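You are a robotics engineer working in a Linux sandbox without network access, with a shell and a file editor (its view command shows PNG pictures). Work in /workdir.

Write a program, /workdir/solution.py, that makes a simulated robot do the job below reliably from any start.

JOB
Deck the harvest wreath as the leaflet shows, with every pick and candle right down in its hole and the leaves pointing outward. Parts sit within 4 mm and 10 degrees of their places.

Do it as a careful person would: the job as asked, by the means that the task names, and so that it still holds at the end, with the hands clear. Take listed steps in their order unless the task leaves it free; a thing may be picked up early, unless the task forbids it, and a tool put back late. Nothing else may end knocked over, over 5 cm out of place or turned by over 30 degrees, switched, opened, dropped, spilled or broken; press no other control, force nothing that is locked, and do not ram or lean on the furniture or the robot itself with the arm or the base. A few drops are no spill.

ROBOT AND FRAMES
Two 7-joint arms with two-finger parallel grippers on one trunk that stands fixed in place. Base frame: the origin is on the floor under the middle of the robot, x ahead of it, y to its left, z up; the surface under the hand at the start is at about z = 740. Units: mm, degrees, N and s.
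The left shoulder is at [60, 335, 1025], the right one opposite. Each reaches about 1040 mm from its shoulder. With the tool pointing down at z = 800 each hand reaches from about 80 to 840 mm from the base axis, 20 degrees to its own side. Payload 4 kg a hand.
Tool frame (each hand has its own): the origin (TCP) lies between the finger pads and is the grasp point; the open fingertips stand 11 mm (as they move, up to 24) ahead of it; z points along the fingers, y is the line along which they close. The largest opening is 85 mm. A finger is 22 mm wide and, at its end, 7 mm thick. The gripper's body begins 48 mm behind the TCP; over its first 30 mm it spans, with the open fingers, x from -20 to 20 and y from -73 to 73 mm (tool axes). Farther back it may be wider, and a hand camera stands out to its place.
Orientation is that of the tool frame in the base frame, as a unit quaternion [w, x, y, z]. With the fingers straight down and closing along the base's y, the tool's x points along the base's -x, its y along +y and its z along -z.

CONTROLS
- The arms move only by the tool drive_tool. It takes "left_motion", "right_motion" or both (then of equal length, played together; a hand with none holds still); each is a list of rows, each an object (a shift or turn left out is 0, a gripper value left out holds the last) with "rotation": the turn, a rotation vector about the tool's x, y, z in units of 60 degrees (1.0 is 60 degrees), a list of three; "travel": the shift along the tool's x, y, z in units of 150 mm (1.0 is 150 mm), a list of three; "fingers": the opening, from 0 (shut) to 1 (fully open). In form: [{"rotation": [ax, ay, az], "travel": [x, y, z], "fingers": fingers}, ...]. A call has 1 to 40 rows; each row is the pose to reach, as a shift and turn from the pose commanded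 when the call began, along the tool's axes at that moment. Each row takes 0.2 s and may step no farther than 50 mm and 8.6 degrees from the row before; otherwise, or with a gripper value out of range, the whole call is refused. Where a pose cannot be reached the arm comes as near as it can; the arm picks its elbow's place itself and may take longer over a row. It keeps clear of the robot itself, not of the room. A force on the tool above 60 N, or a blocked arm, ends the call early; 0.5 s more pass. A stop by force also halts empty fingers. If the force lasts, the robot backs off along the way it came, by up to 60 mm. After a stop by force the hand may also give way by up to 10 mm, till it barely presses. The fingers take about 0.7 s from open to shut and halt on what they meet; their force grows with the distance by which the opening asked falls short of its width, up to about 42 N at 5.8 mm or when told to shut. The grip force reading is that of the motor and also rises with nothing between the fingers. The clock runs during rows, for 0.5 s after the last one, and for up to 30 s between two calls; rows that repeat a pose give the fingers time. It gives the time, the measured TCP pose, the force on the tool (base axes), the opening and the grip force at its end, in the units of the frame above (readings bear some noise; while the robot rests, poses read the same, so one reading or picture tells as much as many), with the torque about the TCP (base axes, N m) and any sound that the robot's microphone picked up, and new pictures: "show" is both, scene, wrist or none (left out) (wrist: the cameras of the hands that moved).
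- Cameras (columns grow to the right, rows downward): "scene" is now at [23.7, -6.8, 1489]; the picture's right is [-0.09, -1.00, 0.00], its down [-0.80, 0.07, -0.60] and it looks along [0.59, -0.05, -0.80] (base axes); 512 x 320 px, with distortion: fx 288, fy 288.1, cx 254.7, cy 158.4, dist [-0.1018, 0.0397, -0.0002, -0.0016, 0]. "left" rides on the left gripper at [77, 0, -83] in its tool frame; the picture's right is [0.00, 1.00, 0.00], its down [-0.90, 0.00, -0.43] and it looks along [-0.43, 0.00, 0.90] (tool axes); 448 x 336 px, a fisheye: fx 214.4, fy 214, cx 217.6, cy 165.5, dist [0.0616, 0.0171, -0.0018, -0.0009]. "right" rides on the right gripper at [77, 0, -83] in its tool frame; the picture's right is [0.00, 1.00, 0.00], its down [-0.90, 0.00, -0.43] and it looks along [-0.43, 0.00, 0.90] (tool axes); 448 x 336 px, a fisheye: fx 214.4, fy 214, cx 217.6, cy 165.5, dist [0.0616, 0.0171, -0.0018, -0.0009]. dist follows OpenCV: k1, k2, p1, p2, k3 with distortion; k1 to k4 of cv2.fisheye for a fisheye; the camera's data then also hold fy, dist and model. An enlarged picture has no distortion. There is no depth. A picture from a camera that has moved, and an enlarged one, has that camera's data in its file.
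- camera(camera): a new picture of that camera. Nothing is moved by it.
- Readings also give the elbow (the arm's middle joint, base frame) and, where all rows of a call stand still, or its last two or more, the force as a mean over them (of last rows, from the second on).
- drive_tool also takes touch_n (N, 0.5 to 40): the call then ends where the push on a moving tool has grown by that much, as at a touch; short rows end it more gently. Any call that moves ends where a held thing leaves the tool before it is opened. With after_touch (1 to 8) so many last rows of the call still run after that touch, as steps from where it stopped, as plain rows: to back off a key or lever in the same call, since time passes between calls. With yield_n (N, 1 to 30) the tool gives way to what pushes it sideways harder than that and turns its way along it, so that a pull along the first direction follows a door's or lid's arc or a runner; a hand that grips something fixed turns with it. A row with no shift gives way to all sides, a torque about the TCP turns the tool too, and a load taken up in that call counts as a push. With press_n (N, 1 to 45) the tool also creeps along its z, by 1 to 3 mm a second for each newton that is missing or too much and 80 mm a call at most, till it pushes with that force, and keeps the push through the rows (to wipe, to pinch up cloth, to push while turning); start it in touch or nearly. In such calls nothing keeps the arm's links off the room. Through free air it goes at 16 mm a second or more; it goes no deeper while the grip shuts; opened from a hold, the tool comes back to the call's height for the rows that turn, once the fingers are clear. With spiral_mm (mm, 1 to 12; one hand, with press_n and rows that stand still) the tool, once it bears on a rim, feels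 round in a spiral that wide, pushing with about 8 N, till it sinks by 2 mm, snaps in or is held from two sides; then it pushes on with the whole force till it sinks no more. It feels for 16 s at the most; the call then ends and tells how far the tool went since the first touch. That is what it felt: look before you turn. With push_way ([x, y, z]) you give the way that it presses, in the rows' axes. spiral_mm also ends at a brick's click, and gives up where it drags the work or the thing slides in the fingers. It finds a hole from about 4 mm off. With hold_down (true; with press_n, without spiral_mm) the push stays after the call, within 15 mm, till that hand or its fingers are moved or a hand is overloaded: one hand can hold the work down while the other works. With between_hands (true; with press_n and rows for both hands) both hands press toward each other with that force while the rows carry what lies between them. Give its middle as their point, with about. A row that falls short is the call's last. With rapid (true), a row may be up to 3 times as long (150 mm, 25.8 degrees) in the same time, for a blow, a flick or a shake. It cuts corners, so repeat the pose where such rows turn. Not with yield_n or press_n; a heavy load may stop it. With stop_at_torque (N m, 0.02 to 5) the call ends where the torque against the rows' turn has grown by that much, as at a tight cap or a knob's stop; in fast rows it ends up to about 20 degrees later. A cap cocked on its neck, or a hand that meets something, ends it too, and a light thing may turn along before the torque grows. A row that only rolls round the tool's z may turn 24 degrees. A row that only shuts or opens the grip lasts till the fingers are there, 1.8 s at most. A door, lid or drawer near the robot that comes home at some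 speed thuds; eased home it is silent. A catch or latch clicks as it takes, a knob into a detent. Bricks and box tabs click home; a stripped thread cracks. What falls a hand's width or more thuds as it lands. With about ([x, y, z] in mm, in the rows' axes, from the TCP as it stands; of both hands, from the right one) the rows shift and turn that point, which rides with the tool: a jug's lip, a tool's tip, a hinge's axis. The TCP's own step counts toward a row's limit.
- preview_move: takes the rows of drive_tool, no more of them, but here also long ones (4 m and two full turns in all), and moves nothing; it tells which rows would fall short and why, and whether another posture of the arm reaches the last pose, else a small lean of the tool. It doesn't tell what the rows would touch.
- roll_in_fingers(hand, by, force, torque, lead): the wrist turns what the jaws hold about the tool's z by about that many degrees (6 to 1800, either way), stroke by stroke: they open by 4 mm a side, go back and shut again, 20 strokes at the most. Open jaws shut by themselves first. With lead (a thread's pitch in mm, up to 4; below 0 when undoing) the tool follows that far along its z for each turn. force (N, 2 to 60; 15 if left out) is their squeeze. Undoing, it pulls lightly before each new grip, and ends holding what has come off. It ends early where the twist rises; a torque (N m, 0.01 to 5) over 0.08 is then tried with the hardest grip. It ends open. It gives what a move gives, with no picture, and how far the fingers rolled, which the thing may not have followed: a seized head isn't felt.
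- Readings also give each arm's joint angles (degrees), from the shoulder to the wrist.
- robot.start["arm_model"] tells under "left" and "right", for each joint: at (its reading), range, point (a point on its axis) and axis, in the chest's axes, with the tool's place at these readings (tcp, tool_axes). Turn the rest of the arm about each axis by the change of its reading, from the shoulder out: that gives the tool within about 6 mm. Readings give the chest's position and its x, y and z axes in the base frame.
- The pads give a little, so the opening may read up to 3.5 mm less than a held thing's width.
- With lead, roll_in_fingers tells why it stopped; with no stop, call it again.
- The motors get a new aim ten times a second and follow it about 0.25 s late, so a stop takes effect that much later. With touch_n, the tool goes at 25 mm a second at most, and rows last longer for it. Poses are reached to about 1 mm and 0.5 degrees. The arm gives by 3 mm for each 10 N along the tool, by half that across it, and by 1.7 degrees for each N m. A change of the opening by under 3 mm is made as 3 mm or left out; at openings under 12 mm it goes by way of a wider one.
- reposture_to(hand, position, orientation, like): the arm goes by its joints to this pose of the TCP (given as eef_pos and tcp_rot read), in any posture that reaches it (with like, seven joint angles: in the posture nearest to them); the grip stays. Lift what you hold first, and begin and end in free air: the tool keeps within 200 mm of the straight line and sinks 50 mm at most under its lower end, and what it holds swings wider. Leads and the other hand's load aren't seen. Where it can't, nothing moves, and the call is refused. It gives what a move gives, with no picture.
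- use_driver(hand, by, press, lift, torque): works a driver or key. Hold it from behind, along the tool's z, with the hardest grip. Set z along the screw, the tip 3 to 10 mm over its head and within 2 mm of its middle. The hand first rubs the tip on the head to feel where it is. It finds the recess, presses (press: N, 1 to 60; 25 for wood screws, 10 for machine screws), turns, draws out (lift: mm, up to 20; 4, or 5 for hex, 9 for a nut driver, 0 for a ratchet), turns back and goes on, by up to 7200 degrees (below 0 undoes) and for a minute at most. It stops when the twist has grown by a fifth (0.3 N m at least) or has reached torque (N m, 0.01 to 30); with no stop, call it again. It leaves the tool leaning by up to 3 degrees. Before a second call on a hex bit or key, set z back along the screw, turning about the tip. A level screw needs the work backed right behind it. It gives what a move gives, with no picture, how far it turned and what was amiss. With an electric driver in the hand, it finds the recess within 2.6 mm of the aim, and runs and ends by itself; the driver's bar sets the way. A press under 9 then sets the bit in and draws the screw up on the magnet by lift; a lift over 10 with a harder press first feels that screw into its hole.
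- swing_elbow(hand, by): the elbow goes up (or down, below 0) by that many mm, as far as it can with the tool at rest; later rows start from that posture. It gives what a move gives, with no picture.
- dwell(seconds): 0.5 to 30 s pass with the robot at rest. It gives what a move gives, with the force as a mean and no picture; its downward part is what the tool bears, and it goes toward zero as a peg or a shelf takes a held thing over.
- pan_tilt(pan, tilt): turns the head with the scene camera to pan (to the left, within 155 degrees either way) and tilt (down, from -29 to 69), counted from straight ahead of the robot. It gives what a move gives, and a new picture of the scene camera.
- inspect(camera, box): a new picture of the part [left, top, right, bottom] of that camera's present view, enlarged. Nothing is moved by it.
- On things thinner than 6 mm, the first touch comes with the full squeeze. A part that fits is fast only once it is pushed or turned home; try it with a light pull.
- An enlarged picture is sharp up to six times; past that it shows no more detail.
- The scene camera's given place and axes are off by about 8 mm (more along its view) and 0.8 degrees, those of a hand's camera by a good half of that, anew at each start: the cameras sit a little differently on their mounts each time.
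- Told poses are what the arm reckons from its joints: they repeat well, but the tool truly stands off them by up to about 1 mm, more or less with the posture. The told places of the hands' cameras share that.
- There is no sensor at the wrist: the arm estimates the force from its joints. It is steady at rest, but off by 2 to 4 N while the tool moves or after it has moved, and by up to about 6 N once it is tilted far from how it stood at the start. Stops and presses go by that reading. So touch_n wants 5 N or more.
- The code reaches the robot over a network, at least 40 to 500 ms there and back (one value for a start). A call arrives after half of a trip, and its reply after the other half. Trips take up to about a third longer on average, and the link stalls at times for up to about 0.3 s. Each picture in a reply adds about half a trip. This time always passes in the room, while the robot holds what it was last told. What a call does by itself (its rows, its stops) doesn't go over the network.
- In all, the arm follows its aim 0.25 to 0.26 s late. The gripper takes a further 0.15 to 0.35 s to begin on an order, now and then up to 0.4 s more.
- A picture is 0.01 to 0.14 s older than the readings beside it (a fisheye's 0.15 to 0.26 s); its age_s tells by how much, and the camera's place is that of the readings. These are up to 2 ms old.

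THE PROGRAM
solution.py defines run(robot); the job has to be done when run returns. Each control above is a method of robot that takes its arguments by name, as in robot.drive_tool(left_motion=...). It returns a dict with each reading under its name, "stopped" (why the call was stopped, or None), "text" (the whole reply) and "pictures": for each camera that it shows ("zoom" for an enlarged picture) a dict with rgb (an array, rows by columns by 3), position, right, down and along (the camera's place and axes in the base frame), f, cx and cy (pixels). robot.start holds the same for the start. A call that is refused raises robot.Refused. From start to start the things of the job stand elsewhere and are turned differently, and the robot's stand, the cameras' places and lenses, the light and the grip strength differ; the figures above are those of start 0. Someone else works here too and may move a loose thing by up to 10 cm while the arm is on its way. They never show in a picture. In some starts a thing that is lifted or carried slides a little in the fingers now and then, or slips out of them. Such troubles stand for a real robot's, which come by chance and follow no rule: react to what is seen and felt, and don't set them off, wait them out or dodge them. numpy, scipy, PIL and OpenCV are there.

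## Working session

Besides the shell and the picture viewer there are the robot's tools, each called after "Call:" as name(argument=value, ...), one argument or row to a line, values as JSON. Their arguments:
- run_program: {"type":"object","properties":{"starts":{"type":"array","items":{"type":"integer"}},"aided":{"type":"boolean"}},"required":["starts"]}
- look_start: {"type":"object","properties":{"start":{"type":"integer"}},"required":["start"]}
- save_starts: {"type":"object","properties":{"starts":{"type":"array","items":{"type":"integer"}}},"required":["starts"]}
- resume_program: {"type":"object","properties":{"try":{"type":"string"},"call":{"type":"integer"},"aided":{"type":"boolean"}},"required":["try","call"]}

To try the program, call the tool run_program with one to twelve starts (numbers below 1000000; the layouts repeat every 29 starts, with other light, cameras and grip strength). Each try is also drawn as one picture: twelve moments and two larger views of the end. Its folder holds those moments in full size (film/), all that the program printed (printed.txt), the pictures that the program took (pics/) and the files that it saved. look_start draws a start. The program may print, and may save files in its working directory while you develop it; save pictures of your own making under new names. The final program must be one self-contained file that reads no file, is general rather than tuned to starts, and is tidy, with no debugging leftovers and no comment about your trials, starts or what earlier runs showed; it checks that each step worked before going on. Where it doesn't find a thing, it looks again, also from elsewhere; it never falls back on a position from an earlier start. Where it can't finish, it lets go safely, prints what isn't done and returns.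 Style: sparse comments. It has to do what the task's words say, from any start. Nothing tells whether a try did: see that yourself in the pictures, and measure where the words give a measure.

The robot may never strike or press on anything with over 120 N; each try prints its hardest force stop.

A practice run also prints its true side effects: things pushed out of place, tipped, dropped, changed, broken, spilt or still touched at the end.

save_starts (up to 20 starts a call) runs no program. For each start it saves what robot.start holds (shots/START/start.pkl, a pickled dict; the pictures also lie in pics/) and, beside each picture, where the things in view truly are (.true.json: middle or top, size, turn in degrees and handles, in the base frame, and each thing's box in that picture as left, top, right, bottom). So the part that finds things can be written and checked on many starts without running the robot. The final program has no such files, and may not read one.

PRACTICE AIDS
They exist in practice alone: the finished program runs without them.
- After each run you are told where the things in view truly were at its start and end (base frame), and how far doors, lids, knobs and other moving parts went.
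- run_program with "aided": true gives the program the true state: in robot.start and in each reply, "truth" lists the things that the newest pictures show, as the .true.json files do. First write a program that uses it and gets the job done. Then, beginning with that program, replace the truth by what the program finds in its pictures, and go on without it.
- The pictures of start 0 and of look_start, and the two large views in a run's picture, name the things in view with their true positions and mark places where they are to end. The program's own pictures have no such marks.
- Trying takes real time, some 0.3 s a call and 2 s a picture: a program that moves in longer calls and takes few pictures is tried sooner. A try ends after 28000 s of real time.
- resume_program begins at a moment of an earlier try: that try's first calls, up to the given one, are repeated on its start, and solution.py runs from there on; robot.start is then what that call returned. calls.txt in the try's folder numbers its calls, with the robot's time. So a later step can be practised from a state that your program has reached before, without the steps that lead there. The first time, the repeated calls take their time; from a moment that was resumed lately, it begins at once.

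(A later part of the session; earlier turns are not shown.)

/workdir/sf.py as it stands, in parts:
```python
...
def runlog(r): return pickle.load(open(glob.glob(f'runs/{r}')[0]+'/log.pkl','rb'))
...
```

```bash
cd /workdir; cat src/s7_job.py dev.py sf.py build.sh
```

```text
# ---------------------------------------------------------------- the job

def in_tool_frame(view, tool):
    return View(view.rgb, view.f, view.centre, inv(tool) @ view.pose, view.open)


class Decker(Bench):
    """Takes the parts one by one and sets them in."""

    def confirm(self, arm, part, trust):
        """The part's pose as one more picture corrects it, or None if it is not there."""
        shape, sunk = part.shape, self.world.sunk(part.pose)
        sight = Sight(arm.shoot(part.middle, shape.radius + 25), shape, part.middle, 0.5, slack=0.2)
        pose, (share,) = refine([sight], part.pose, sunk, (5, 4, 3, 2, 2), trust)
        dbg('confirm', part.kind, share, carry(pose, shape.anchor) - carry(part.pose, shape.anchor), shape.turned_by(pose, part.pose), view=(sight, pose, sunk))
        return pose if share > 0.5 and shape.moved_by(pose, part.pose) < 3.5 and shape.turned_by(pose, part.pose) < 7 else None

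    def pick(self, arm, part, grasp):
        shape, world = part.shape, self.world
        arm.fingers(opening_at(world, part.pose @ grasp, part))
        arm.travel(part.pose @ grasp @ shift(-APPROACH * UP))
        lean = 0.2 if part.tilt < 0.1 else 1.5
        pose = self.confirm(arm, part, (1, 1, 0.7, lean, lean, 2))
        if pose is None:
            raise Trouble(f'the {shape.name} has moved')
        part.pose, tool = pose, pose @ grasp
        arm.slide(tool @ shift(-35 * UP))
        if not arm.slide(tool, hold=2, touch_n=12) and norm(arm.tool[:3, 3] - tool[:3, 3]) > 3:
            raise Trouble(f'the fingers met something at the {shape.name}')
        arm.fingers(0)
        dbg('grip', arm.opening, arm.readings[arm.side + '_contact_force'], (inv(tool) @ arm.tool)[:3, 3])
        if not arm.grips(shape):
            raise Trouble(f'the fingers missed the {shape.name}')
        held = inv(arm.tool) @ pose
        anchor = carry(held, shape.anchor)
        arm.held = Part(part.kind, shift((0, -anchor[1], 0)) @ swung(held, anchor, held[:3, 2] * (1, 0, 1)))
        world.parts.remove(part)
        if not arm.slide(shift((world.sunk(pose) + 20) * UP) @ arm.tool, step=7.0):
            raise Trouble(f'the {shape.name} did not come free')

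    def own_sight(self, arm):
        part = arm.held
        view = arm.shoot(carry(arm.tool, part.middle), part.shape.radius + 25)
        return Sight(in_tool_frame(view, arm.tool), part.shape, part.middle, 0.35, slack=0.3)

    def sits_as_taken(self, arm):
        """Checks the part in the fingers with the hand's own camera, and corrects its pose a little."""
        part, sight = arm.held, self.own_sight(arm)
        pose, (share,) = refine([sight], part.pose, 0, (6, 4, 3, 2, 2), (0.7, 0.5, 0.7, 2, 1, 3))
        dbg('own', share, part.shape.moved_by(pose, part.pose), part.shape.turned_by(pose, part.pose), pose[:3, 3] - part.pose[:3, 3], view=(sight, pose, 0), held=(arm, part.pose, pose))
        if share < 0.6 or part.shape.moved_by(pose, part.pose) > 1.8 or part.shape.turned_by(pose, part.pose) > 6:
            return False
        part.pose = pose
        return True

    def station(self, arm):
        """Where the hand shows its part, and from where the other hand looks at it."""
        place, other = carry(self.world.board, (-BOARD_SIZE[0] - 75, 0, 130)) * (1, 0, 1), arm.other
        yaw, down, roll = lattice((90, 70, 50), (18, 26), (0, 30, -30, 60, -60)).reshape(-1, 3).T
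        sights = shift(place - 25 * UP) @ spin(2, yaw * arm.sign) @ spin(1, 90 + down) @ spin(2, roll - 90)
        posts = sights @ shift(-205 * UP) @ spin(0, -24.0) @ inv(other.mount)
        Q, slack = other.chain.solve(posts)
        best = np.argmax(np.minimum(slack, 25) + 2 * np.minimum(other.clearance(Q), 25) - down / 2 - np.abs(roll) / 10 + yaw / 20)
        tools = shift(place) @ spin(2, yaw[best] * arm.sign + np.arange(0, 360, 90)) @ spin(1, 180.0)
        Q, slack = arm.chain.solve(tools)
        order = np.argsort(np.abs(Q[:, 6] - arm.joints[6]) + 1000 * (slack < 5))
        return [tools[order[0]], next(tools[i] for i in order if (i - order[0]) % 2)], posts[best]

    def measure(self, arm):
        """Finds with both hands' cameras how the part lies in the fingers."""
        part, shape = arm.held, arm.held.shape
        tools, post = self.station(arm)
        views = []
        for tool in tools:
            arm.travel(tool)
            arm.other.travel(post, gap=8)
            views.append(in_tool_frame(arm.other.shoot(carry(arm.tool, part.middle), shape.radius + 35), arm.tool))
        own = self.own_sight(arm)
        sights = [Sight(view, shape, part.middle, 0.4, slack=0.7) for view in views] + [own]
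        coarse = [Sight(view, shape, part.middle, 1.3) for view in views + [own.view]]
        pivot = shift(carry(part.pose, shape.anchor))
        x, z, lean = lattice(range(-9, 10, 3), range(-12, 16, 3), range(-90, 91, 10)).reshape(-1, 3).T
        poses = shift(np.c_[x, 0 * x, z]) @ pivot @ spin(1, lean) @ inv(pivot) @ part.pose
        scores = np.array([sum(sight.evidence(pose, 0) for sight in coarse) for pose in poses])
        fits = [refine(sights, pose, 0, (5, 4, 3, 2, 2, 1.5)) for pose in [part.pose, *poses[np.argsort(-scores)[:3]]]]
        pose, shares = max(fits, key=lambda fit: sum(sight.evidence(fit[0], 0) for sight in sights) + 1500 * fit[1].mean())
        dbg('measure', shares, pose[:3, 3] - part.pose[:3, 3], shape.turned_by(pose, part.pose), held=(arm, part.pose, pose))
        for sight in sights: dbg(view=(sight, pose, 0))
        if shares.mean() < 0.45:
            raise Trouble(f'the {shape.name} was not made out in the fingers')
        part.pose = pose

    def let_go(self, arm):
        part = arm.held
        part.pose, arm.held = arm.tool @ part.pose, None
        self.world.parts.append(part)
        arm.fingers(opening_at(self.world, arm.tool, part))
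        dbg('released', arm.opening, arm.readings[arm.side + '_contact_force'], quiet=True)
        arm.withdraw(APPROACH)
        return part

    def insert(self, arm, seat, measured):
        """Sets the held part in. False if it is still in the fingers."""
        world, part = self.world, arm.held
        hole = norm(world.mouths() - seat[:3, 3], axis=1).argmin()
        in_ring, tool = inv(world.ring) @ shift(-UP) @ seat, seat @ inv(part.pose)
        arm.travel(arm.raised(tool @ shift(-90 * UP), 90 * (1 + tool[2, 2])))
        before = world.mouths()[hole]
        if not self.follow_ring(arm.shoot(world.mouths()[hole], 115)):
            dbg('ring lost')
            self.find_ring_again(arm)
        dbg('ring', world.mouths()[hole] - before, quiet=True)
        taken = part.pose
        if not self.sits_as_taken(arm) and not measured:
            return False
        if measured:
            part.pose = taken
        tool = world.ring @ in_ring @ inv(part.pose)
        above = shift((part.shape.depth + 14) * UP) @ tool
        arm.travel(above)
        arm.slide(shift((part.shape.depth + 5) * UP) @ tool, hold=2)
        ran = arm.slide(tool, touch_n=9)
        dbg('insert', hole, ran, arm.tool[:3, 3] - tool[:3, 3], arm.readings[arm.side + '_contact_force'])
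        if arm.tool[2, 3] - tool[2, 3] > 2.5:
            ran = arm.drive(np.array([arm.tool] * 5), press_n=14, spiral_mm=4, push_way=(-arm.tool[2, :3]).tolist())
            dbg('SPIRAL', ran, arm.tool[:3, 3] - tool[:3, 3], arm.readings[arm.side + '_contact_force'], arm.readings['text'][:300])
            short = arm.tool[2, 3] - tool[2, 3]
            arm.slide(shift(4 * UP) @ arm.tool)
            if short > 3:
                arm.slide(shift(UP * (above[2, 3] - arm.tool[2, 3] + 4)) @ arm.tool, step=6.0)
                return False
        self.let_go(arm)
        part.hole, part.pose = hole, world.seat(hole)
        if self.confirm(arm, part, (2, 2, 2, 2, 2, 8)) is None:
            self.review(part)
        return True

    def lay_down(self, arm):
        world, part = self.world, arm.held
        pose = plan_place(arm, rests(world, part), 40)
        if pose is None:
            tool = self.station(arm)[0][0]
            tool = shift(UP * (world.table + 3 - carry(tool, np.r_[carry(part.pose, part.shape.surface), [25 * UP]])[:, 2].min())) @ tool
        else:
            tool = pose @ inv(part.pose)
        arm.travel(shift(30 * UP) @ tool)
        arm.slide(tool, touch_n=7)
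        self.find_again(self.let_go(arm))

    def note_seat(self, part):
        """Marks the part as done if it sits as it should in a hole of its kind."""
        part.hole = None
        for hole in self.world.empty_holes([part.kind]):
            seat = self.world.seat(hole)
            off = part.shape.moved_by(seat, part.pose)
            if off < 8: dbg('seat', part.kind, hole, off, part.shape.turned_by(seat, part.pose), part.quality, quiet=off < 1.5 and part.quality > 0.7)
            if off < 3 and (part.shape.round or part.shape.turned_by(seat, part.pose) < 7):
                part.hole = hole
        return part.hole is not None

    def review(self, part):
        self.find_again(part)
        for other in self.world.parts:
            if other.hole is None:
                self.note_seat(other)

    def check(self):
        """Looks the wreath over. What does not sit right counts as loose again."""
        world = self.world
        arm = min(self.arms, key=lambda arm: norm(arm.tool[:3, 3] - world.ring[:3, 3]))
        views = list(arm.looks(world.ring[:3, 3] + 20 * UP, 165, 310, 3))
        if world.empty_holes() and not any(self.follow_ring(view) for view in views):
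            self.find_ring_again(arm)
        for part in [part for part in world.parts if part.hole is not None]:
            seat = world.seat(part.hole)
            middle = carry(seat, part.shape.middle)
            sights = [Sight(view, part.shape, middle, 0.5, slack=0.5) for view in views]
            part.pose, shares = refine(sights, seat, part.shape.depth, trust=(3, 3, 3, 2, 2, 10))
            part.quality = shares.mean()
            if part.quality < 0.4 or not self.note_seat(part):
                self.review(part)

    def fill(self, kinds):
        """Brings one loose part of these kinds into the ring, or at least into a better pose."""
        world = self.world
        loose = [part for part in world.parts if part.kind in kinds and part.hole is None]
        part = self.busy_with = min(loose, key=lambda part: (self.tries[part.kind], -np.sign(part.middle[1]) * self.last.sign, part.tilt))
        limit = (12 if part.shape.round else 24) + 3 * self.tries[part.kind]
        self.tries[part.kind] += 1
        direct = plan_pick(self.arms, part, seats(world, part), limit)
        plan = direct or plan_pick(self.arms, part, rests(world, part), 60)
        if plan is None:
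            raise Trouble(f'no way to take the {part.shape.name}')
        arm = self.last = plan[0]
        dbg('PICK', part.kind, part.middle, part.tilt, arm.side, angle((part.pose @ plan[1])[:3, 2], -UP), clearance_at(world, (part.pose @ plan[1])[None], part), 'direct' if direct else 'REST')
        self.pick(arm, part, plan[1])
        for attempt in range(3 if direct else 0):
            if attempt:
                self.measure(arm)
            seat = plan_place(arm, seats(world, arm.held), limit + 4)
            if seat is None:
                break
            if self.insert(arm, seat, attempt > 0):
                self.tries[part.kind] = 0
                return
        dbg('lay down')
        self.lay_down(arm)

    def make_safe(self):
        """Empties the hands and draws them back. Gives the parts whose place is in doubt."""
        doubtful = [self.busy_with] if self.busy_with in self.world.parts else []
        for arm in self.arms:
            if arm.held and not arm.grips(arm.held.shape):
                part, arm.held = arm.held, None
                part.pose = arm.tool @ part.pose
                part.pose[2, 3] += self.world.table + 20 - part.middle[2]
                doubtful.append(part)
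            if arm.held:
                self.lay_down(arm)
            elif arm.clearance(arm.joints[None])[0] < 12:
                arm.fingers(arm.opening + 10)
                arm.withdraw(APPROACH)
        return doubtful

    def deck(self):
        self.tries, self.last, self.busy_with = dict.fromkeys(SHAPES, 0), self.arms[0], None
        self.set_up()
        kinds, troubled = [], False
        for step in STEPS:
            kinds += step
            for _ in range(16):
                try:
                    if troubled:
                        troubled = False
                        for part in self.make_safe():
                            self.review(part)
                    if not any(part.kind in kinds and part.hole is None for part in self.world.parts):
                        self.check()
                    if not any(part.kind in kinds and part.hole is None for part in self.world.parts):
                        break
                    self.fill(kinds)
                except Trouble as trouble:
                    dbg(f'Looking again: {trouble}', quiet=True)
                    troubled = True


def run(robot):
    decker = Decker(robot)
    try:
        decker.deck()
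        for arm in decker.arms:
            arm.travel(arm.home)
    except Trouble as trouble:
        print(f'Stopped: {trouble}')
    left = [SHAPES[PATTERN[hole]].name for hole in decker.world.empty_holes()]
    print('Not in place: ' + ', '.join(left) if left else 'The wreath is decked.')


# ---- dev only
import pickle, time, traceback
np.set_printoptions(precision=2,suppress=True,linewidth=220)
LOG=[]; FITS=[]; OUT=open('dbg.txt','w'); STATE={}
def pack(v):
    return dict(jpg=cv2.imencode('.jpg',np.clip(v.rgb,0,255).astype(np.uint8),[1,97,cv2.IMWRITE_JPEG_SAMPLING_FACTOR,cv2.IMWRITE_JPEG_SAMPLING_FACTOR_444])[1],f=v.f,centre=v.centre,pose=v.pose.copy(),open=cv2.imencode('.png',v.open)[1])
HELD=[]
def dbg(*a,view=None,quiet=False,held=None):
    t=STATE['d'].arms[0].readings['t']
    if t>STATE.get('tmax',2200): STATE['tmax']=1e9; raise SystemError('dev time limit')
    if held is not None: HELD.append(dict(tag=a[0],t=t,kind=held[0].held.kind,side=held[0].side,tool=held[0].tool,prior=held[1].copy(),pose=held[2].copy(),truth=STATE.get('truth'),f=len(FITS)))
    if view is not None:
        s,pose,sunk=view; kind=[k for k in SHAPES if SHAPES[k] is s.shape][0]
        FITS.append(dict(view=pack(s.view),pose=pose,sunk=sunk,kind=kind,t=t,tag=a[0] if a else 'measure',slack=s.slack,grain=s.grain))
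    if a:
        f=lambda x: ('%.2f'%x if isinstance(x,(float,np.floating)) else str(np.array(x)) if isinstance(x,list) else str(x))
        OUT.write(('#' if quiet else '')+'%5.0f c%3.0f v%d f%d '%(t,time.process_time(),len(LOG),len(FITS))+' '.join(map(f,a))+'\n'); OUT.flush()
_shoot=Arm.shoot
def shoot(self,target,radius):
    v=_shoot(self,target,radius)
    import sys
    tag=[f.name for f in traceback.extract_stack() if f.name not in('shoot','looks')][-1]
    LOG.append(dict(view=pack(v),side=self.side,target=np.array(target),radius=radius,t=self.readings['t'],tool=self.tool,other=self.other.tool,opening=self.opening,oopening=self.other.opening,tag=tag,error=self.error.copy()))
    return v
Arm.shoot=shoot
_init=Bench.__init__
def init(self,robot):
    STATE['d']=self; _init(self,robot)
    class R:
        def __getattr__(s,n): return getattr(robot,n)
        def inspect(s,**k):
            r=robot.inspect(**k); STATE['truth']=r.get('truth'); return r
    for a in self.arms: a.robot=R()
Bench.__init__=init
_tinit=Trouble.__init__
def tinit(self,*a): _tinit(self,*a); dbg('TROUBLE',*a)
Trouble.__init__=tinit
_call=Arm.call
def call(self,control,**k):
    def c(**k):
        r=control(**k)
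        if r['stopped'] or 'reach' in r['text']: dbg('  stop',self.side,r['stopped'],'REACH' if 'reach' in r['text'] else '',self.tool[:3,3])
        return r
    return _call(self,c,**k)
Arm.call=call
_add=Bench.add
def add(self,p):
    r=_add(self,p)
    if p is not None and (not r or self.arms[0].readings['t']>STATE.get('surveyed',1e9)): dbg('add',r,p.kind,p.middle,p.tilt,p.quality,p.evidence)
    return r
Bench.add=add
_su=Bench.set_up
def set_up(self):
    _su(self); STATE['surveyed']=self.arms[0].readings['t']; w=self.world
    dbg('set up',w.ring[:3,3],heading(w.ring),len(w.parts),*[a.bias[:3,3] for a in self.arms],*[a.offset[:3,3] for a in self.arms])
    STATE['w0']=dict(ring=w.ring,board=w.board,leaflet=w.leaflet,parts=[(p.kind,p.pose) for p in w.parts])
Bench.set_up=set_up
_run=run
def run(robot):
    try:
        try: _run(robot)
        except SystemError as e: print(e); return
        d=STATE['d']
        if 1:
            v=d.overview(carry(d.world.leaflet@spin(1,30.),np.array([0,0,150.])),260); cv2.imwrite('leaflet.jpg',np.clip(v.rgb,0,255).astype(np.uint8)[...,::-1])
            v=d.overview(d.world.ring[:3,3],230); cv2.imwrite('end.jpg',np.clip(v.rgb,0,255).astype(np.uint8)[...,::-1])
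    finally:
        w=STATE['d'].world; dbg('END')
        pickle.dump(dict(log=LOG,fits=FITS,held=HELD,w0=STATE.get('w0'),ring=w.ring,parts=[(p.kind,p.pose,p.hole) for p in w.parts]),open('log.pkl','wb'))
# show fits / views of a run: sf.py run f:1-5,9 v:3,4 [cols] [size]
from ld import *
import sys
def unj(d):
    return View(cv2.imdecode(d['jpg'],1).astype(np.float32),d['f'],d['centre'],d['pose'],cv2.imdecode(d['open'],0))
def rng(t):
    o=[]
    for a in t.split(','):
        b=list(map(int,a.split('-'))); o+=range(b[0],b[-1]+1)
    return o
def runlog(r): return pickle.load(open(glob.glob(f'runs/{r}')[0]+'/log.pkl','rb'))
if __name__=='__main__':
    L=runlog(sys.argv[1]); ims=[];lab=[]; num=[int(a) for a in sys.argv[2:] if ':' not in a]; cols,size=(num+[6,250][len(num):])
    for a in sys.argv[2:]:
        if ':' not in a: continue
        for i in rng(a[2:]):
            e=L['fits' if a[0]=='f' else 'log'][i]; v=unj(e['view']); k=size/max(v.rgb.shape[:2])
            im=bgr(v.rgb); 
            im=cv2.resize(im,None,fx=k,fy=k,interpolation=cv2.INTER_CUBIC if k>1 else cv2.INTER_AREA)
            cs,_=cv2.findContours(cv2.resize(v.open,im.shape[1::-1],interpolation=0),cv2.RETR_LIST,cv2.CHAIN_APPROX_NONE); cv2.drawContours(im,cs,-1,(0,0,255),1)
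            if a[0]=='f': draw(im,v,Part(e['kind'],e['pose']),e['sunk'],scale=k)
            ims.append(im); lab.append(f"{a[0]}{i} {e['tag']}")
    montage(ims,'v/a.png',cols,labels=lab)
#!/bin/bash
cd /workdir; cat src/s*.py > /tmp/src.py; cat /tmp/src.py nodbg.py > lib.py; cat /tmp/src.py "$@" > solution.py
```

```bash
cd /workdir; ls runs/012_start40; grep -v '^#' runs/012_start40/dbg.txt | cut -c1-190 | head -120
```

```text
calls.txt
dbg.txt
film
film.png
log.pkl
pics
printed.txt
solution.py
   32 c  2 v3 f0 TROUBLE no clear way for the left arm
   65 c  3 v6 f0   reposture right [101.  37.  65. 128.   6.   3. -56.] [  18.   35.  -53.  126.   95.   63. -135.]
  122 c  5 v16 f0 TROUBLE left arm refused: row 5 steps farther than a row can; nothing moved
  141 c  7 v20 f0 add False white [790.23  26.89 767.59] 162.00 0.57 -39.21
  141 c 12 v20 f0 set up [612.28 -60.96 776.21] -0.54 16 [ 0.26 -0.14  0.21] [-0.48 -0.26  0.54] [-0.67  0.32 -0.2 ] [ 0.67 -0.32  0.2 ]
  141 c 13 v20 f0 PICK white [579.63 129.74 783.75] 0.00 left 0.00 [9.32] direct
  157 c 13 v20 f0   reposture left [ 34.  44.  24.  78. -18.  62.  -8.] [  1.  49. -39.  76.  31.  65. -44.]
  162 c 13 v21 f1 confirm white 1.00 [ 0.48 -0.09 -0.03] 0.00
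  168 c 13 v21 f1 grip 37.20 [ 0.4 -0.1  1.5] [ 0.28  0.27 -0.66]
  173 c 13 v23 f2 own 0.74 0.18 0.09 [-0.12 -0.02 -0.1 ]
  178 c 13 v23 f2 insert 12 True [-0.09 -0.22 -0.3 ] [-0.8 -0.6  2.2]
  183 c 13 v24 f3 confirm white 1.00 [ 0.43 -0.31  0.62] 0.36
  183 c 16 v24 f3 PICK orange [523.43 181.75 766.94] 87.16 left 27.77 [5.55] direct
  192 c 16 v24 f3   reposture left [-45.  62. -75. 107.  50.  44.  46.] [-30.  41. -38. 108.  -6.  31.  96.]
  197 c 16 v25 f4 confirm orange 0.95 [-0.02 -0.25 -0.01] 0.36
  203 c 16 v25 f4 grip 36.80 [-1.  -0.4  2.6] [ 0.    0.02 -0.42]
  211 c 16 v25 f4   reposture left [ 66.  30. -15. 113.  84.  66.  44.] [ 41.  42. -54. 112.  94.  90.  43.]
  216 c 16 v26 f4 ring lost
  222 c 16 v28 f5 own 0.90 0.18 0.39 [ 0.07 -0.26  0.19]
  230 c 17 v28 f5 insert 8 True [-0.5   0.02 -0.4 ] [1.4 1.4 0.5]
  235 c 17 v29 f6 confirm orange 0.84 [-0.01  0.7  -0.51] 0.55
  235 c 17 v29 f6 PICK orange [ 417.08 -285.52  772.6 ] 0.00 right 0.00 [31.7] direct
  242 c 17 v30 f7 confirm orange 1.00 [0.3  0.07 0.02] 0.00
  248 c 17 v30 f7 grip 37.20 [-0.7 -0.3  1.3] [ 0.07  0.52 -0.59]
  257 c 17 v32 f8 own 0.97 0.21 0.62 [0.06 0.19 0.11]
  263 c 17 v32 f8 insert 0 True [-0.37 -0.3   0.91] [ 0.   2.4 -0.2]
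  268 c 18 v33 f9 confirm orange 1.00 [-0.14  0.38  0.59] 0.34
  268 c 18 v33 f9 PICK white [ 553.79 -294.04  781.32] 0.00 right 0.00 [14.45] direct
  280 c 18 v34 f10 confirm white 0.95 [ 0.44 -0.1  -0.02] 0.01
  286 c 18 v34 f10 grip 36.80 [-0.9 -0.3 -0.5] [ 0.67 -0.23 -0.02]
  292 c 19 v36 f11 own 0.94 0.08 0.55 [-0.01  0.26  0.05]
  297 c 19 v36 f11 insert 4 True [ 0.31  0.75 -0.07] [-1.3  1.4 -0.3]
  302 c 19 v37 f12 confirm white 1.00 [ 0.76 -0.3   0.47] 0.38
  312 c 19 v39 f12 TROUBLE no clear way for the left arm
  312 c 19 v39 f12 TROUBLE no clear way for the left arm
  318 c 20 v40 f12 PICK cone [ 715.01 -253.06  791.08] 0.00 right 10.00 [9.38] direct
  326 c 20 v41 f13 confirm cone 0.91 [0.13 0.02 0.05] 0.00
  332 c 20 v41 f13 grip 32.30 [-1.9 -0.5  0.9] [ 0.24 -0.26  0.06]
  337 c 20 v43 f14 own 0.95 0.08 0.11 [ 0.09 -0.02  0.02]
  342 c 20 v43 f14 insert 3 True [ 0.15  0.25 -0.  ] [ 0.4 -0.4  0.9]
  348 c 20 v44 f15 confirm cone 0.95 [ 0.52 -0.19  0.47] 0.31
  348 c 20 v44 f15 PICK cone [ 645.39 -251.86  790.62] 0.00 right 10.00 [11.83] direct
  353 c 21 v45 f16 confirm cone 0.90 [0.06 0.28 0.02] 0.00
  359 c 21 v45 f16 grip 31.90 [ 0.6 -0.2 -0.2] [-0.59  0.19 -0.07]
  376 c 21 v47 f17 own 0.73 0.16 0.10 [-0.19  0.06 -0.08]
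  379 c 21 v47 f17   stop right stopped in row 2 (right hand): the force on the tool changed by as much as was asked; the commanded pose now lies on the row's line, as far along as the tool 
  380 c 21 v47 f17 insert 7 False [ 0.66  0.18 14.02] [0.2 0.  0.2]
  380 c 21 v47 f17   stop right stopped in row 5 (right hand): it sank and bears again, or is held from two sides; the commanded pose is now the measured one  [ 519.79 -100.78  823.65]
  383 c 21 v47 f17 SPIRAL False [-0.54  0.48 -3.98] [-0.8  0.3 -0.1] t: 383.2
left_eef_pos: [330.9, 480.1, 1080.6]
left_tcp_rot: [0.001, 0.706, 0.708, -0.001]
left_contact_force: [-1.1, -0.2, -0.2]
left_mean force: [-1.43, -0.21, -0.28]
left_ft_torque: [0.0, -0.18, -0.02]
left_opening: 50.8
left_grasp_force: 0.0
left_joint angles: [-37.0, 0.3, -7.7, 99.9, -0.1, 79.8,
  390 c 21 v48 f18 confirm cone 0.96 [ 0.01 -0.37 -0.1 ] 0.24
  390 c 21 v48 f18 PICK cone [648.4  129.18 791.3 ] 0.00 left 0.00 [16.71] direct
  399 c 21 v49 f19 confirm cone 0.84 [ 0.5  -0.23 -0.03] 0.00
  405 c 21 v49 f19 grip 33.60 [-1.8 -1.2  0.8] [ 0.6  -0.34  0.2 ]
  414 c 22 v49 f19   reposture right [ -96.   33. -106.   99.   32.   91.   78.] [-43.   0. -13. 100.   0.  80. 119.]
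  425 c 22 v51 f20 own 0.90 0.02 0.46 [-0.06 -0.3   0.01]
  430 c 22 v51 f20 insert 11 True [-0.2  -0.24 -0.67] [-0.6  0.5  0.4]
  435 c 22 v52 f21 confirm cone 0.94 [0.1  0.39 0.22] 0.24
  435 c 22 v52 f21 PICK cone [770.18 135.99 768.39] 64.49 left 18.51 [8.77] REST
  441 c 22 v53 f22 confirm cone 0.82 [-0.41  0.51  0.09] 0.59
  447 c 22 v53 f22 grip 33.20 [ 0.3 -0.2  1.4] [ 0.34 -0.21 -0.53]
  448 c 22 v53 f22 lay down
  482 c 23 v56 f22 add True cone [405.42 -64.24 756.94] 90.84 0.73 997.49
  482 c 26 v56 f22 PICK cone [405.42 -64.24 756.94] 90.84 right 30.85 [3.22] direct
  497 c 26 v56 f22   reposture right [ 12.  40.   2. 102. -37.  56. -41.] [-14.  48. -40. 101.  -2.  47. -73.]
  501 c 26 v57 f23 confirm cone 0.90 [-0.16 -0.01  0.02] 0.47
  507 c 26 v57 f23 grip 33.60 [ 0.1 -0.2  3.3] [ 0.45 -0.09 -0.08]
  520 c 26 v59 f24 own 0.94 0.30 0.14 [-0.22 -0.08 -0.19]
  526 c 26 v59 f24 insert 15 True [-0.36  0.05  0.27] [-1.7 -1.2  3.9]
  532 c 26 v60 f25 confirm cone 0.92 [-0.24 -0.5  -0.33] 0.21
  549 c 26 v62 f25   reposture right [-45.  68. -92.  88.  44.  61.  89.] [-31.  39. -39.  89. -18.  52. 138.]
  554 c 29 v63 f25 PICK yellow [ 574.1  -356.62  790.98] 0.00 right 0.00 [3.35] direct
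  568 c 29 v63 f25   reposture right [ 22.  41.  36.  89. -27.  59. -68.] [ -19.   42.  -33.   86.   25.   59. -111.]
  573 c 29 v64 f26 confirm yellow 0.94 [ 0.15 -0.08  0.09] 0.07
  579 c 29 v64 f26 grip 14.70 [0.5 2.3 2.2] [-0.14  0.39 -0.34]
  590 c 29 v66 f27 own 0.47 0.20 0.80 [0.03 0.09 0.03]
  606 c 29 v67 f27   reposture right [  5.  62. -82.  94.  61.  81.  85.] [ 16.  41. -47.  94.  34.  60. 107.]
  609 c 30 v69 f27 measure [0.77 0.99 1.  ] [-3.28 -0.5   0.52] 7.43
  616 c 30 v71 f31 own 0.93 0.13 0.66 [ 0.03 -0.14  0.05]
  621 c 30 v71 f31 insert 13 True [ 0.06 -0.13 -0.12] [-1.4 -1.1  1. ]
  626 c 30 v72 f32 confirm yellow 0.96 [ 1.32  1.74 -0.14] 3.06
  626 c 34 v72 f32 PICK red [ 449.63 -389.04  749.37] 56.88 left 46.89 [4.24] direct
  637 c 34 v72 f32 TROUBLE no clear way for the left arm
  653 c 35 v75 f32 add True red [ 449.68 -388.98  749.66] 56.69 0.97 1433.09
  653 c 37 v75 f32 PICK yellow [580.7  235.98 789.97] 0.00 left 0.00 [9.33] direct
  660 c 37 v75 f32   reposture left [-60.  79. -63. 130. -16.  22.  93.] [-45.  60. -35. 130. -61.  44. 139.]
  670 c 37 v76 f33 confirm yellow 1.00 [0.22 0.02 0.06] 0.02
  676 c 37 v76 f33 grip 14.50 [-0.7 -1.5  0.6] [ 0.36 -0.27 -0.54]
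  688 c 38 v78 f34 own 0.79 0.08 0.38 [-0.05  0.21 -0.03]
  698 c 38 v78 f34 insert 5 True [-0.24  0.3  -0.69] [-0.1  0.3 -0.8]
  703 c 38 v79 f35 confirm yellow 0.97 [-0.68 -1.48 -0.36] 3.97
  703 c 40 v79 f35 PICK red [507.43 228.24 770.35] 37.32 left 27.36 [28.41] direct
  716 c 40 v79 f35   reposture left [32. 43.  6. 86. 20. 68. 40.] [  7.  50. -39.  85.  48.  82.  18.]
  720 c 40 v80 f36 confirm red 0.99 [1.   0.54 0.18] 0.32
  726 c 40 v80 f36 grip 14.70 [-0.2 -0.5  0.2] [ 0.34 -0.44 -0.16]
  734 c 40 v82 f37 own 0.95 0.47 0.50 [-0.22 -0.02 -0.14]
  740 c 40 v82 f37 insert 9 True [ 0.54 -0.17 -0.6 ] [-0.9 -0.3 -0.2]
  745 c 40 v83 f38 confirm red 0.97 [-1.5   0.36 -0.08] 1.53
  745 c 43 v83 f38 PICK red [ 449.68 -388.98  749.66] 56.69 right 13.59 [16.91] direct
  755 c 43 v84 f39 confirm red 0.97 [-0.11  0.18 -0.04] 0.40
  761 c 43 v84 f39 grip 14.50 [-0.4 -0.9  0. ] [ 0.1  -0.32 -0.14]
  784 c 43 v84 f39   reposture right [51. 42.  2. 98. 81. 55. 47.] [ 25.  51. -41.  97.  99.  83.  47.]
  789 c 44 v86 f40 own 0.90 0.19 0.45 [-0.11 -0.3  -0.04]
  792 c 44 v86 f40   stop right stopped in row 3 (right hand): the force on the tool changed by as much as was asked; the commanded pose now lies on the row's line, as far along as the tool 
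  794 c 44 v86 f40 insert 1 False [ 1.9   0.16 14.05] [-1.7 -2.  -0.5]
  812 c 44 v86 f40 SPIRAL True [-2.2  -1.44 -3.65] [0.2 0.9 8.2] t: 812.2
left_eef_pos: [330.4, 479.2, 1080.2]
left_tcp_rot: [-0.001, 0.707, 0.707, 0.0]
left_contact_force: [-0.5, 0.0, 0.1]
left_mean force: [-0.7, -0.06, 0.09]
left_ft_torque: [0.08, -0.09, -0.04]
left_opening: 20.8
left_grasp_force: 0.1
```

```bash
cd /workdir; grep -v '^left_\|^right_' runs/012_start40/dbg.txt | grep -v '  leg' | awk '{t=$1; sub("#","",t); if (t=="") t=$2; if (t+0>=812) print}' | cut -c1-170 | head -90; cat runs/012_start40/printed.txt | cut -c1-300
```

```text
  812 c 44 v86 f40 SPIRAL True [-2.2  -1.44 -3.65] [0.2 0.9 8.2] t: 812.2
#  815 c 44 v86 f40 released 28.80 [ 0.5 -2.5 -4. ]
  819 c 44 v87 f41 confirm red 0.82 [-0.56 -2.74 -1.5 ] 4.50
#  834 c 44 v90 f41   rims [ 2 10 14] []
#  834 c 44 v90 f41   rims [ 2  6 10 14] []
#  834 c 44 v90 f41   rims [ 6 10 14] []
#  836 c 44 v91 f41 seat white 12 0.93 0.62 0.87
#  836 c 44 v91 f41 seat orange 8 0.88 0.34 0.91
#  836 c 44 v91 f41 seat orange 0 0.83 0.39 0.87
#  836 c 44 v91 f41 seat white 4 1.35 0.44 0.88
#  836 c 44 v91 f41 seat cone 3 0.74 0.66 0.96
#  836 c 44 v91 f41 seat cone 7 0.90 0.25 0.97
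#  836 c 44 v91 f41 seat cone 11 1.40 0.32 0.93
#  836 c 44 v91 f41 seat cone 15 1.24 0.63 0.91
  836 c 44 v91 f41 seat yellow 13 4.37 6.84 0.80
  852 c 45 v94 f41 add True yellow [655.65  52.66 795.99] 0.00 0.94 1345.21
  852 c 45 v94 f41 seat yellow 13 4.37 7.25 0.94
  852 c 46 v94 f41 seat yellow 5 3.00 5.60 0.86
  866 c 47 v97 f41 add True yellow [ 554.37 -175.16  795.44] 0.00 0.89 1254.25
  866 c 47 v97 f41 seat yellow 13 4.37 7.25 0.94
  866 c 47 v97 f41 seat yellow 5 3.78 5.06 0.89
  866 c 47 v97 f41 seat red 9 3.77 2.04 0.78
  889 c 48 v100 f41 add True red [488.18 -10.32 795.87] 0.00 0.93 1177.71
  889 c 48 v100 f41 seat yellow 13 4.37 7.25 0.94
  889 c 48 v100 f41 seat yellow 5 3.78 5.06 0.89
  889 c 48 v100 f41 seat red 9 3.63 1.08 0.93
  889 c 48 v100 f41 seat red 1 3.25 6.29 0.83
  903 c 49 v103 f41 add True red [ 717.71 -107.99  795.94] 0.00 0.91 1367.73
  903 c 49 v103 f41 seat yellow 13 4.37 7.25 0.94
  903 c 49 v103 f41 seat yellow 5 3.78 5.06 0.89
  903 c 49 v103 f41 seat red 9 3.63 1.08 0.93
  903 c 49 v103 f41 seat red 1 4.15 4.98 0.91
  903 c 51 v103 f41 PICK yellow [ 554.37 -175.16  795.44] 0.00 right 10.00 [-0.03] direct
  912 c 51 v104 f42 confirm yellow 0.99 [0.05 0.25 0.01] 0.21
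  918 c 51 v104 f42 grip 14.70 [-2.8  1.   4. ] [ 1.22  0.33 -1.02]
#  923 c 51 v105 f42   rims [2 5 6] []
  923 c 51 v105 f42 ring lost
#  926 c 52 v106 f42 ring [-23.99 -44.4    0.  ]
  926 c 52 v107 f43 own 0.36 0.08 0.05 [0.03 0.03 0.05]
  940 c 52 v110 f43 measure [0.66 0.67 1.  ] [-12.83  -1.99  -5.  ] 27.80
  946 c 52 v110 f46   reposture right [-58.  63. -85. 110.  49.  44.  35.] [-40.  35. -39. 111. -24.  35. 103.]
#  952 c 53 v111 f46   rims [1 5 6 9] [1 2 5 6]
#  952 c 53 v111 f46 ring [-0.94  0.23  0.  ]
  952 c 53 v112 f47 own 0.80 0.13 0.13 [-0.13  0.04 -0.07]
  955 c 53 v112 f47   stop right stopped in row 2 (right hand): the force on the tool changed by as much as was asked; the commanded pose now lies on the row's line, as f
  957 c 53 v112 f47 insert 5 False [-0.42  0.45 14.98] [-1.7  1.4  2.2]
  957 c 53 v112 f47   stop right stopped in row 5 (right hand): it sank and bears again, or is held from two sides; the commanded pose is now the measured one  [ 533.69 -
  962 c 53 v112 f47 SPIRAL False [-1.12  0.05 -1.72] [-1.7 -0.9  1.8] t: 962.0
#  965 c 53 v112 f47 released 19.50 [-2.5  0.1  0.7]
  968 c 53 v113 f48 confirm yellow 0.99 [-0.58 -1.63 -0.01] 1.97
  968 c 55 v113 f48 PICK red [488.18 -10.32 795.87] 0.00 right 10.00 [2.] direct
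  984 c 55 v114 f49 confirm red 0.07 [ 0.04  0.03 -0.04] 0.14
  984 c 55 v114 f49 TROUBLE the red leaf has moved
#  984 c 55 v114 f49 Looking again: the red leaf has moved
  997 c 56 v117 f49 add True red [478.82 -44.59 796.81] 0.00 0.91 1210.53
  997 c 56 v117 f49 seat red 9 1.81 38.84 0.91
  997 c 58 v117 f49 PICK yellow [655.65  52.66 795.99] 0.00 left 10.00 [15.22] direct
 1016 c 58 v118 f50 confirm yellow 0.01 [ 0.12 -0.01 -0.07] 0.20
 1016 c 58 v118 f50 TROUBLE the yellow leaf has moved
# 1016 c 58 v118 f50 Looking again: the yellow leaf has moved
 1029 c 59 v121 f50 add False yellow [657.59  50.6  787.75] 44.92 0.08 -593.85
 1033 c 59 v122 f50 TROUBLE left arm refused: row 13 steps farther than a row can; nothing moved
 1039 c 59 v123 f50 TROUBLE left arm refused: row 3 steps farther than a row can; nothing moved
 1039 c 60 v123 f50 TROUBLE left arm refused: row 4 steps farther than a row can; nothing moved
 1044 c 60 v124 f50 add True yellow [642.58  -1.   795.06] 0.00 0.73 1109.40
 1044 c 60 v124 f50 seat red 9 1.81 38.84 0.91
 1044 c 60 v124 f50 seat yellow 13 5.25 28.20 0.73
 1044 c 70 v124 f50 TROUBLE no way to take the red leaf
# 1044 c 70 v124 f50 Looking again: no way to take the red leaf
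 1075 c 72 v127 f50 add True red [ 694.28 -146.69  796.22] 0.00 0.92 1275.99
 1075 c 72 v127 f50 seat red 9 1.81 38.84 0.91
 1075 c 72 v127 f50 seat yellow 13 5.25 28.20 0.73
 1075 c 72 v127 f50 seat red 1 3.71 35.54 0.92
 1075 c 75 v127 f50 PICK yellow [642.58  -1.   795.06] 0.00 right 10.00 [0.] direct
 1085 c 75 v128 f51 confirm yellow 0.55 [-0.36  0.41  0.07] 0.55
 1091 c 75 v128 f51 grip 14.70 [-4.  -2.3  2.1] [-1.83 -0.82 -0.42]
# 1096 c 75 v129 f51   rims [13 14] []
 1096 c 75 v129 f51 ring lost
# 1100 c 75 v130 f51 ring [ 9.65 42.78  0.  ]
 1100 c 75 v131 f52 own 0.07 0.05 0.22 [ 0.06 -0.    0.  ]
 1117 c 76 v134 f52 measure [0.49 0.76 0.76] [11.44 -0.94 -6.26] 25.14
 1117 c 76 v134 f55 lay down
 1126 c 76 v134 f55   reposture right [42. 38. -4. 99.  4. 43. 42.] [ 17.  46. -44.  98.  39.  52.  12.]
# 1132 c 76 v134 f55 released 29.20 [-0.5  0.2  1. ]
 1144 c 76 v135 f55 TROUBLE left arm refused: row 12 steps farther than a row can; nothing moved
 1158 c 76 v136 f55   reposture left [-17.  44. -87. 121.  70.  54.  80.] [ -0.  20. -48. 121.  33.  27. 115.]
 1162 c 77 v137 f55 add True yellow [419.71  57.24 748.39] 56.81 0.93 1302.18
 1162 c 85 v137 f55 PICK red [478.82 -44.59 796.81] 0.00 right 70.00 [-51.99] REST
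 1181 c 85 v138 f56 confirm red 0.07 [-0.03  0.1  -0.02] 0.01
 1181 c 85 v138 f56 TROUBLE the red leaf has moved
dev time limit
```

View /workdir/runs/012_start40/film.png

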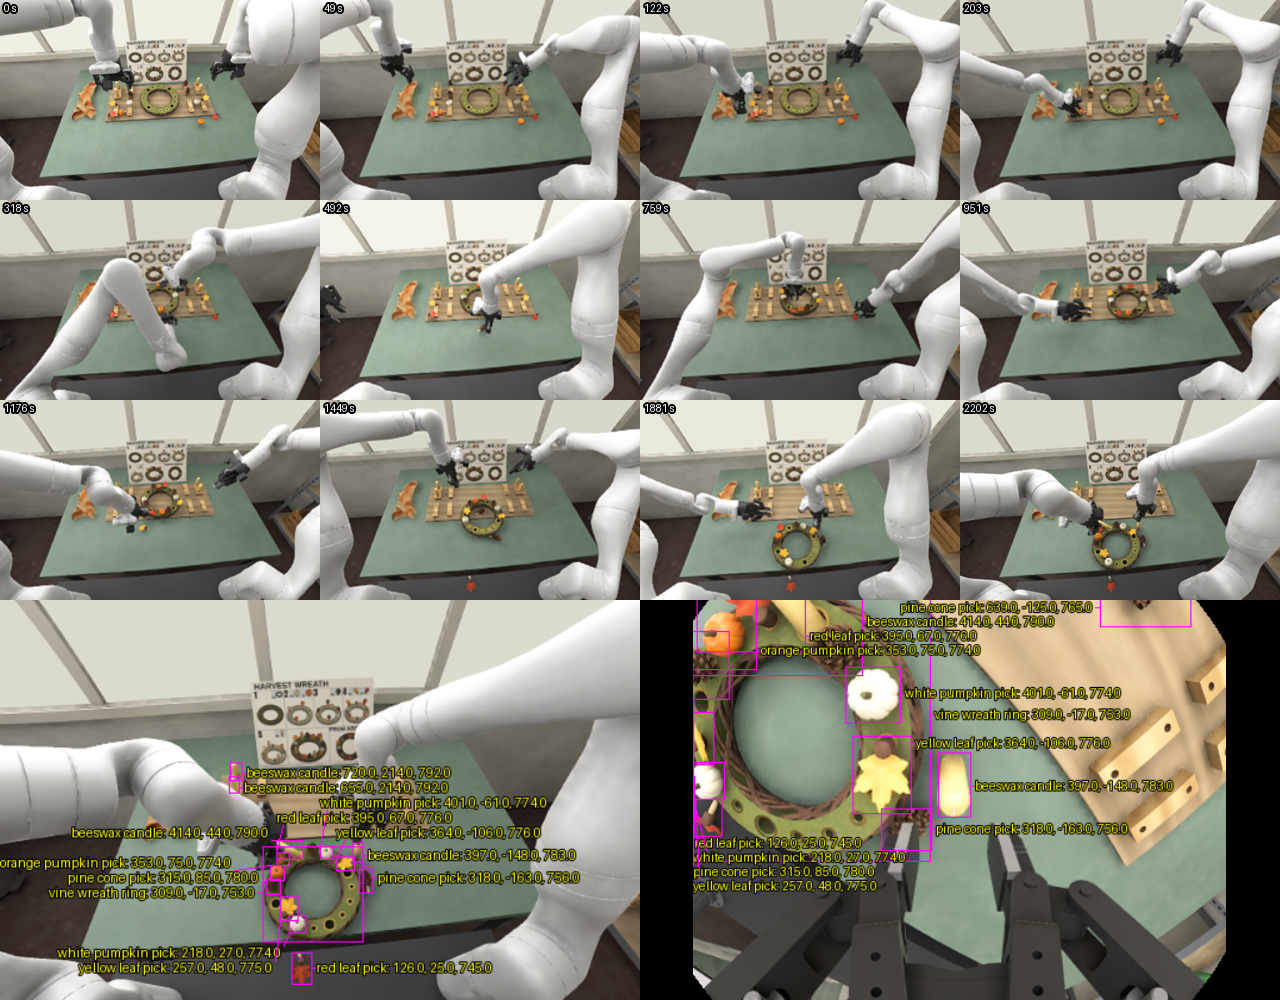

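```bash
cd /workdir; export OMP_NUM_THREADS=1 OPENBLAS_NUM_THREADS=1; cat > t4.py <<'E'
from sf import *
np.set_printoptions(precision=1,suppress=True,linewidth=200)
L=runlog('012_start40')
for h in L['held']:
    if 780<h['t']<960:
        print(h['tag'],h['t'],h['kind'],'tool',h['tool'][:3,3],'origin',(h['tool']@h['pose'])[:3,3])
        for t in h['truth'] or []: print('    ',{k:v for k,v in t.items() if k not in('box',)})
        print()
E
python t4.py | cut -c1-200 | head -50; python sf.py 012_start40 v:85-91,104-107,111 4 400
```

```text
own 789.3 red tool [619.2 -63.9 895.6] origin [634.4 -70.5 850. ]
     {'name': 'vine wreath ring', 'centre': [612.0, -60.0, 762.0], 'size': [260.0, 260.0, 26.0], 'yaw': -91.0, 'tilt': 0, 'foot_top_z': [749.0, 775.0]}
     {'name': 'beeswax candle', 'centre': [655.0, 214.0, 792.0], 'size': [21.0, 21.0, 87.0], 'yaw': -91.0, 'tilt': 0, 'foot_top_z': [749.0, 836.0]}
     {'name': 'red leaf pick', 'centre': [501.0, -13.0, 785.0], 'size': [45.0, 50.0, 57.0], 'yaw': 67.0, 'tilt': 4, 'foot_top_z': [754.0, 815.0]}
     {'name': 'orange pumpkin pick', 'centre': [510.0, -60.0, 783.0], 'size': [37.0, 36.0, 52.0], 'yaw': 60.0, 'tilt': 0, 'foot_top_z': [757.0, 809.0]}
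     {'name': 'pine cone pick', 'centre': [575.0, 35.0, 789.0], 'size': [34.0, 32.0, 65.0], 'yaw': 20.0, 'tilt': 0, 'foot_top_z': [757.0, 822.0]}
     {'name': 'beeswax candle', 'centre': [720.0, 214.0, 792.0], 'size': [21.0, 21.0, 87.0], 'yaw': -91.0, 'tilt': 0, 'foot_top_z': [749.0, 836.0]}
     {'name': 'yellow leaf pick', 'centre': [566.0, -172.0, 784.0], 'size': [45.0, 50.0, 57.0], 'yaw': 161.0, 'tilt': 5, 'foot_top_z': [754.0, 815.0]}
     {'name': 'white pumpkin pick', 'centre': [613.0, 42.0, 783.0], 'size': [37.0, 36.0, 52.0], 'yaw': -92.0, 'tilt': 0, 'foot_top_z': [757.0, 809.0]}
     {'name': 'pine cone pick', 'centre': [707.0, -23.0, 789.0], 'size': [34.0, 32.0, 65.0], 'yaw': -173.0, 'tilt': 0, 'foot_top_z': [757.0, 822.0]}
     {'name': 'beeswax candle', 'centre': [649.0, -336.0, 792.0], 'size': [21.0, 21.0, 87.0], 'yaw': -91.0, 'tilt': 0, 'foot_top_z': [749.0, 836.0]}
     {'name': 'red leaf pick', 'centre': [650.0, -77.0, 878.0], 'size': [45.0, 50.0, 57.0], 'yaw': -113.0, 'tilt': 2, 'foot_top_z': [849.0, 907.0]}
     {'name': 'orange pumpkin pick', 'centre': [715.0, -62.0, 783.0], 'size': [37.0, 36.0, 52.0], 'yaw': 173.0, 'tilt': 0, 'foot_top_z': [757.0, 809.0]}
     {'name': 'pine cone pick', 'centre': [518.0, -99.0, 789.0], 'size': [34.0, 32.0, 65.0], 'yaw': -161.0, 'tilt': 0, 'foot_top_z': [757.0, 822.0]}
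     {'name': 'beeswax candle', 'centre': [714.0, -336.0, 792.0], 'size': [21.0, 21.0, 87.0], 'yaw': -91.0, 'tilt': 0, 'foot_top_z': [749.0, 836.0]}
     {'name': 'yellow leaf pick', 'centre': [661.0, 50.0, 784.0], 'size': [45.0, 50.0, 57.0], 'yaw': -26.0, 'tilt': 5, 'foot_top_z': [754.0, 815.0]}
     {'name': 'white pumpkin pick', 'centre': [612.0, -162.0, 783.0], 'size': [37.0, 36.0, 52.0], 'yaw': -2.0, 'tilt': 0, 'foot_top_z': [757.0, 809.0]}

own 926.1 yellow tool [483.5 -46.1 995.6] origin [506.6 -62.6 953. ]
     {'name': 'vine wreath ring', 'centre': [580.0, -105.0, 762.0], 'size': [260.0, 260.0, 26.0], 'yaw': -93.0, 'tilt': 0, 'foot_top_z': [749.0, 775.0]}
     {'name': 'beeswax candle', 'centre': [655.0, 214.0, 792.0], 'size': [21.0, 21.0, 87.0], 'yaw': -91.0, 'tilt': 0, 'foot_top_z': [749.0, 836.0]}
     {'name': 'red leaf pick', 'centre': [480.0, -46.0, 785.0], 'size': [45.0, 50.0, 57.0], 'yaw': 26.0, 'tilt': 1, 'foot_top_z': [756.0, 814.0]}
     {'name': 'orange pumpkin pick', 'centre': [478.0, -101.0, 783.0], 'size': [37.0, 36.0, 52.0], 'yaw': 57.0, 'tilt': 0, 'foot_top_z': [757.0, 809.0]}
     {'name': 'pine cone pick', 'centre': [545.0, -9.0, 789.0], 'size': [34.0, 32.0, 65.0], 'yaw': 19.0, 'tilt': 0, 'foot_top_z': [757.0, 822.0]}
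     {'name': 'beeswax candle', 'centre': [720.0, 214.0, 792.0], 'size': [21.0, 21.0, 87.0], 'yaw': -91.0, 'tilt': 0, 'foot_top_z': [749.0, 836.0]}
     {'name': 'yellow leaf pick', 'centre': [487.0, -71.0, 985.0], 'size': [45.0, 50.0, 57.0], 'yaw': 178.0, 'tilt': 43, 'foot_top_z': [942.0, 1029.0]}
     {'name': 'white pumpkin pick', 'centre': [584.0, -3.0, 783.0], 'size': [37.0, 36.0, 52.0], 'yaw': -95.0, 'tilt': 0, 'foot_top_z': [757.0, 809.0]}
     {'name': 'pine cone pick', 'centre': [676.0, -70.0, 789.0], 'size': [34.0, 32.0, 65.0], 'yaw': 179.0, 'tilt': 0, 'foot_top_z': [757.0, 822.0]}
     {'name': 'beeswax candle', 'centre': [649.0, -336.0, 792.0], 'size': [21.0, 21.0, 87.0], 'yaw': -91.0, 'tilt': 0, 'foot_top_z': [749.0, 836.0]}
     {'name': 'red leaf pick', 'centre': [691.0, -146.0, 785.0], 'size': [45.0, 50.0, 57.0], 'yaw': -79.0, 'tilt': 4, 'foot_top_z': [754.0, 815.0]}
     {'name': 'orange pumpkin pick', 'centre': [682.0, -110.0, 783.0], 'size': [37.0, 36.0, 52.0], 'yaw': 165.0, 'tilt': 0, 'foot_top_z': [757.0, 809.0]}
     {'name': 'pine cone pick', 'centre': [484.0, -140.0, 789.0], 'size': [34.0, 32.0, 65.0], 'yaw': -169.0, 'tilt': 0, 'foot_top_z': [757.0, 822.0]}
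     {'name': 'beeswax candle', 'centre': [714.0, -336.0, 792.0], 'size': [21.0, 21.0, 87.0], 'yaw': -91.0, 'tilt': 0, 'foot_top_z': [749.0, 836.0]}
     {'name': 'yellow leaf pick', 'centre': [638.0, -1.0, 785.0], 'size': [45.0, 50.0, 57.0], 'yaw': -53.0, 'tilt': 4, 'foot_top_z': [754.0, 815.0]}
     {'name': 'white pumpkin pick', 'centre': [576.0, -207.0, 783.0], 'size': [37.0, 36.0, 52.0], 'yaw': -5.0, 'tilt': 0, 'foot_top_z': [757.0, 809.0]}

measure 940.0 yellow tool [397.    0.1 879.9] origin [370.4   2.  835.6]
     {'name': 'vine wreath ring', 'centre': [580.0, -105.0, 762.0], 'size': [260.0, 260.0, 26.0], 'yaw': -93.0, 'tilt': 0, 'foot_top_z': [749.0, 775.0]}
     {'name': 'beeswax candle', 'centre': [655.0, 214.0, 792.0], 'size': [21.0, 21.0, 87.0], 'yaw': -91.0, 'tilt': 0, 'foot_top_z': [749.0, 836.0]}
     {'name': 'red leaf pick', 'centre': [480.0, -46.0, 785.0], 'size': [45.0, 50.0, 57.0], 'yaw': 26.0, 'tilt': 1, 'foot_top_z': [756.0, 814.0]}
     {'name': 'orange pumpkin pick', 'centre': [478.0, -101.0, 783.0], 'size': [37.0, 36.0, 52.0], 'yaw': 57.0, 'tilt': 0, 'foot_top_z': [757.0, 809.0]}
     {'name': 'pine cone pick', 'centre': [545.0, -9.0, 789.0], 'size': [34.0, 32.0, 65.0], 'yaw': 19.0, 'tilt': 0, 'foot_top_z': [757.0, 822.0]}
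     {'name': 'beeswax candle', 'centre': [720.0, 214.0, 792.0], 'size': [21.0, 21.0, 87.0], 'yaw': -91.0, 'tilt': 0, 'foot_top_z': [749.0, 836.0]}
     {'name': 'yellow leaf pick', 'centre': [372.0, 1.0, 868.0], 'size': [45.0, 50.0, 57.0], 'yaw': 88.0, 'tilt': 31, 'foot_top_z': [830.0, 905.0]}
     {'name': 'white pumpkin pick', 'centre': [584.0, -3.0, 783.0], 'size': [37.0, 36.0, 52.0], 'yaw': -95.0, 'tilt': 0, 'foot_top_z': [757.0, 809.0]}
     {'name': 'pine cone pick', 'centre': [676.0, -70.0, 789.0], 'size': [34.0, 32.0, 65.0], 'yaw': 179.0, 'tilt': 0, 'foot_top_z': [757.0, 822.0]}
     {'name': 'beeswax candle', 'centre': [649.0, -336.0, 792.0], 'size': [21.0, 21.0, 87.0], 'yaw': -91.0, 'tilt': 0, 'foot_top_z': [749.0, 836.0]}
     {'name': 'red leaf pick', 'centre': [691.0, -146.0, 785.0], 'size': [45.0, 50.0, 57.0], 'yaw': -79.0, 'tilt': 4, 'foot_top_z': [754.0, 815.0]}
     {'name': 'orange pumpkin pick', 'centre': [682.0, -110.0, 783.0], 'size': [37.0, 36.0, 52.0], 'yaw': 165.0, 'tilt': 0, 'foot_top_z': [757.0, 809.0]}
     {'name': 'pine cone pick', 'centre': [484.0, -140.0, 789.0], 'size': [34.0, 32.0, 65.0], 'yaw': -169.0, 'tilt': 0, 'foot_top_z': [757.0, 822.0]}
```

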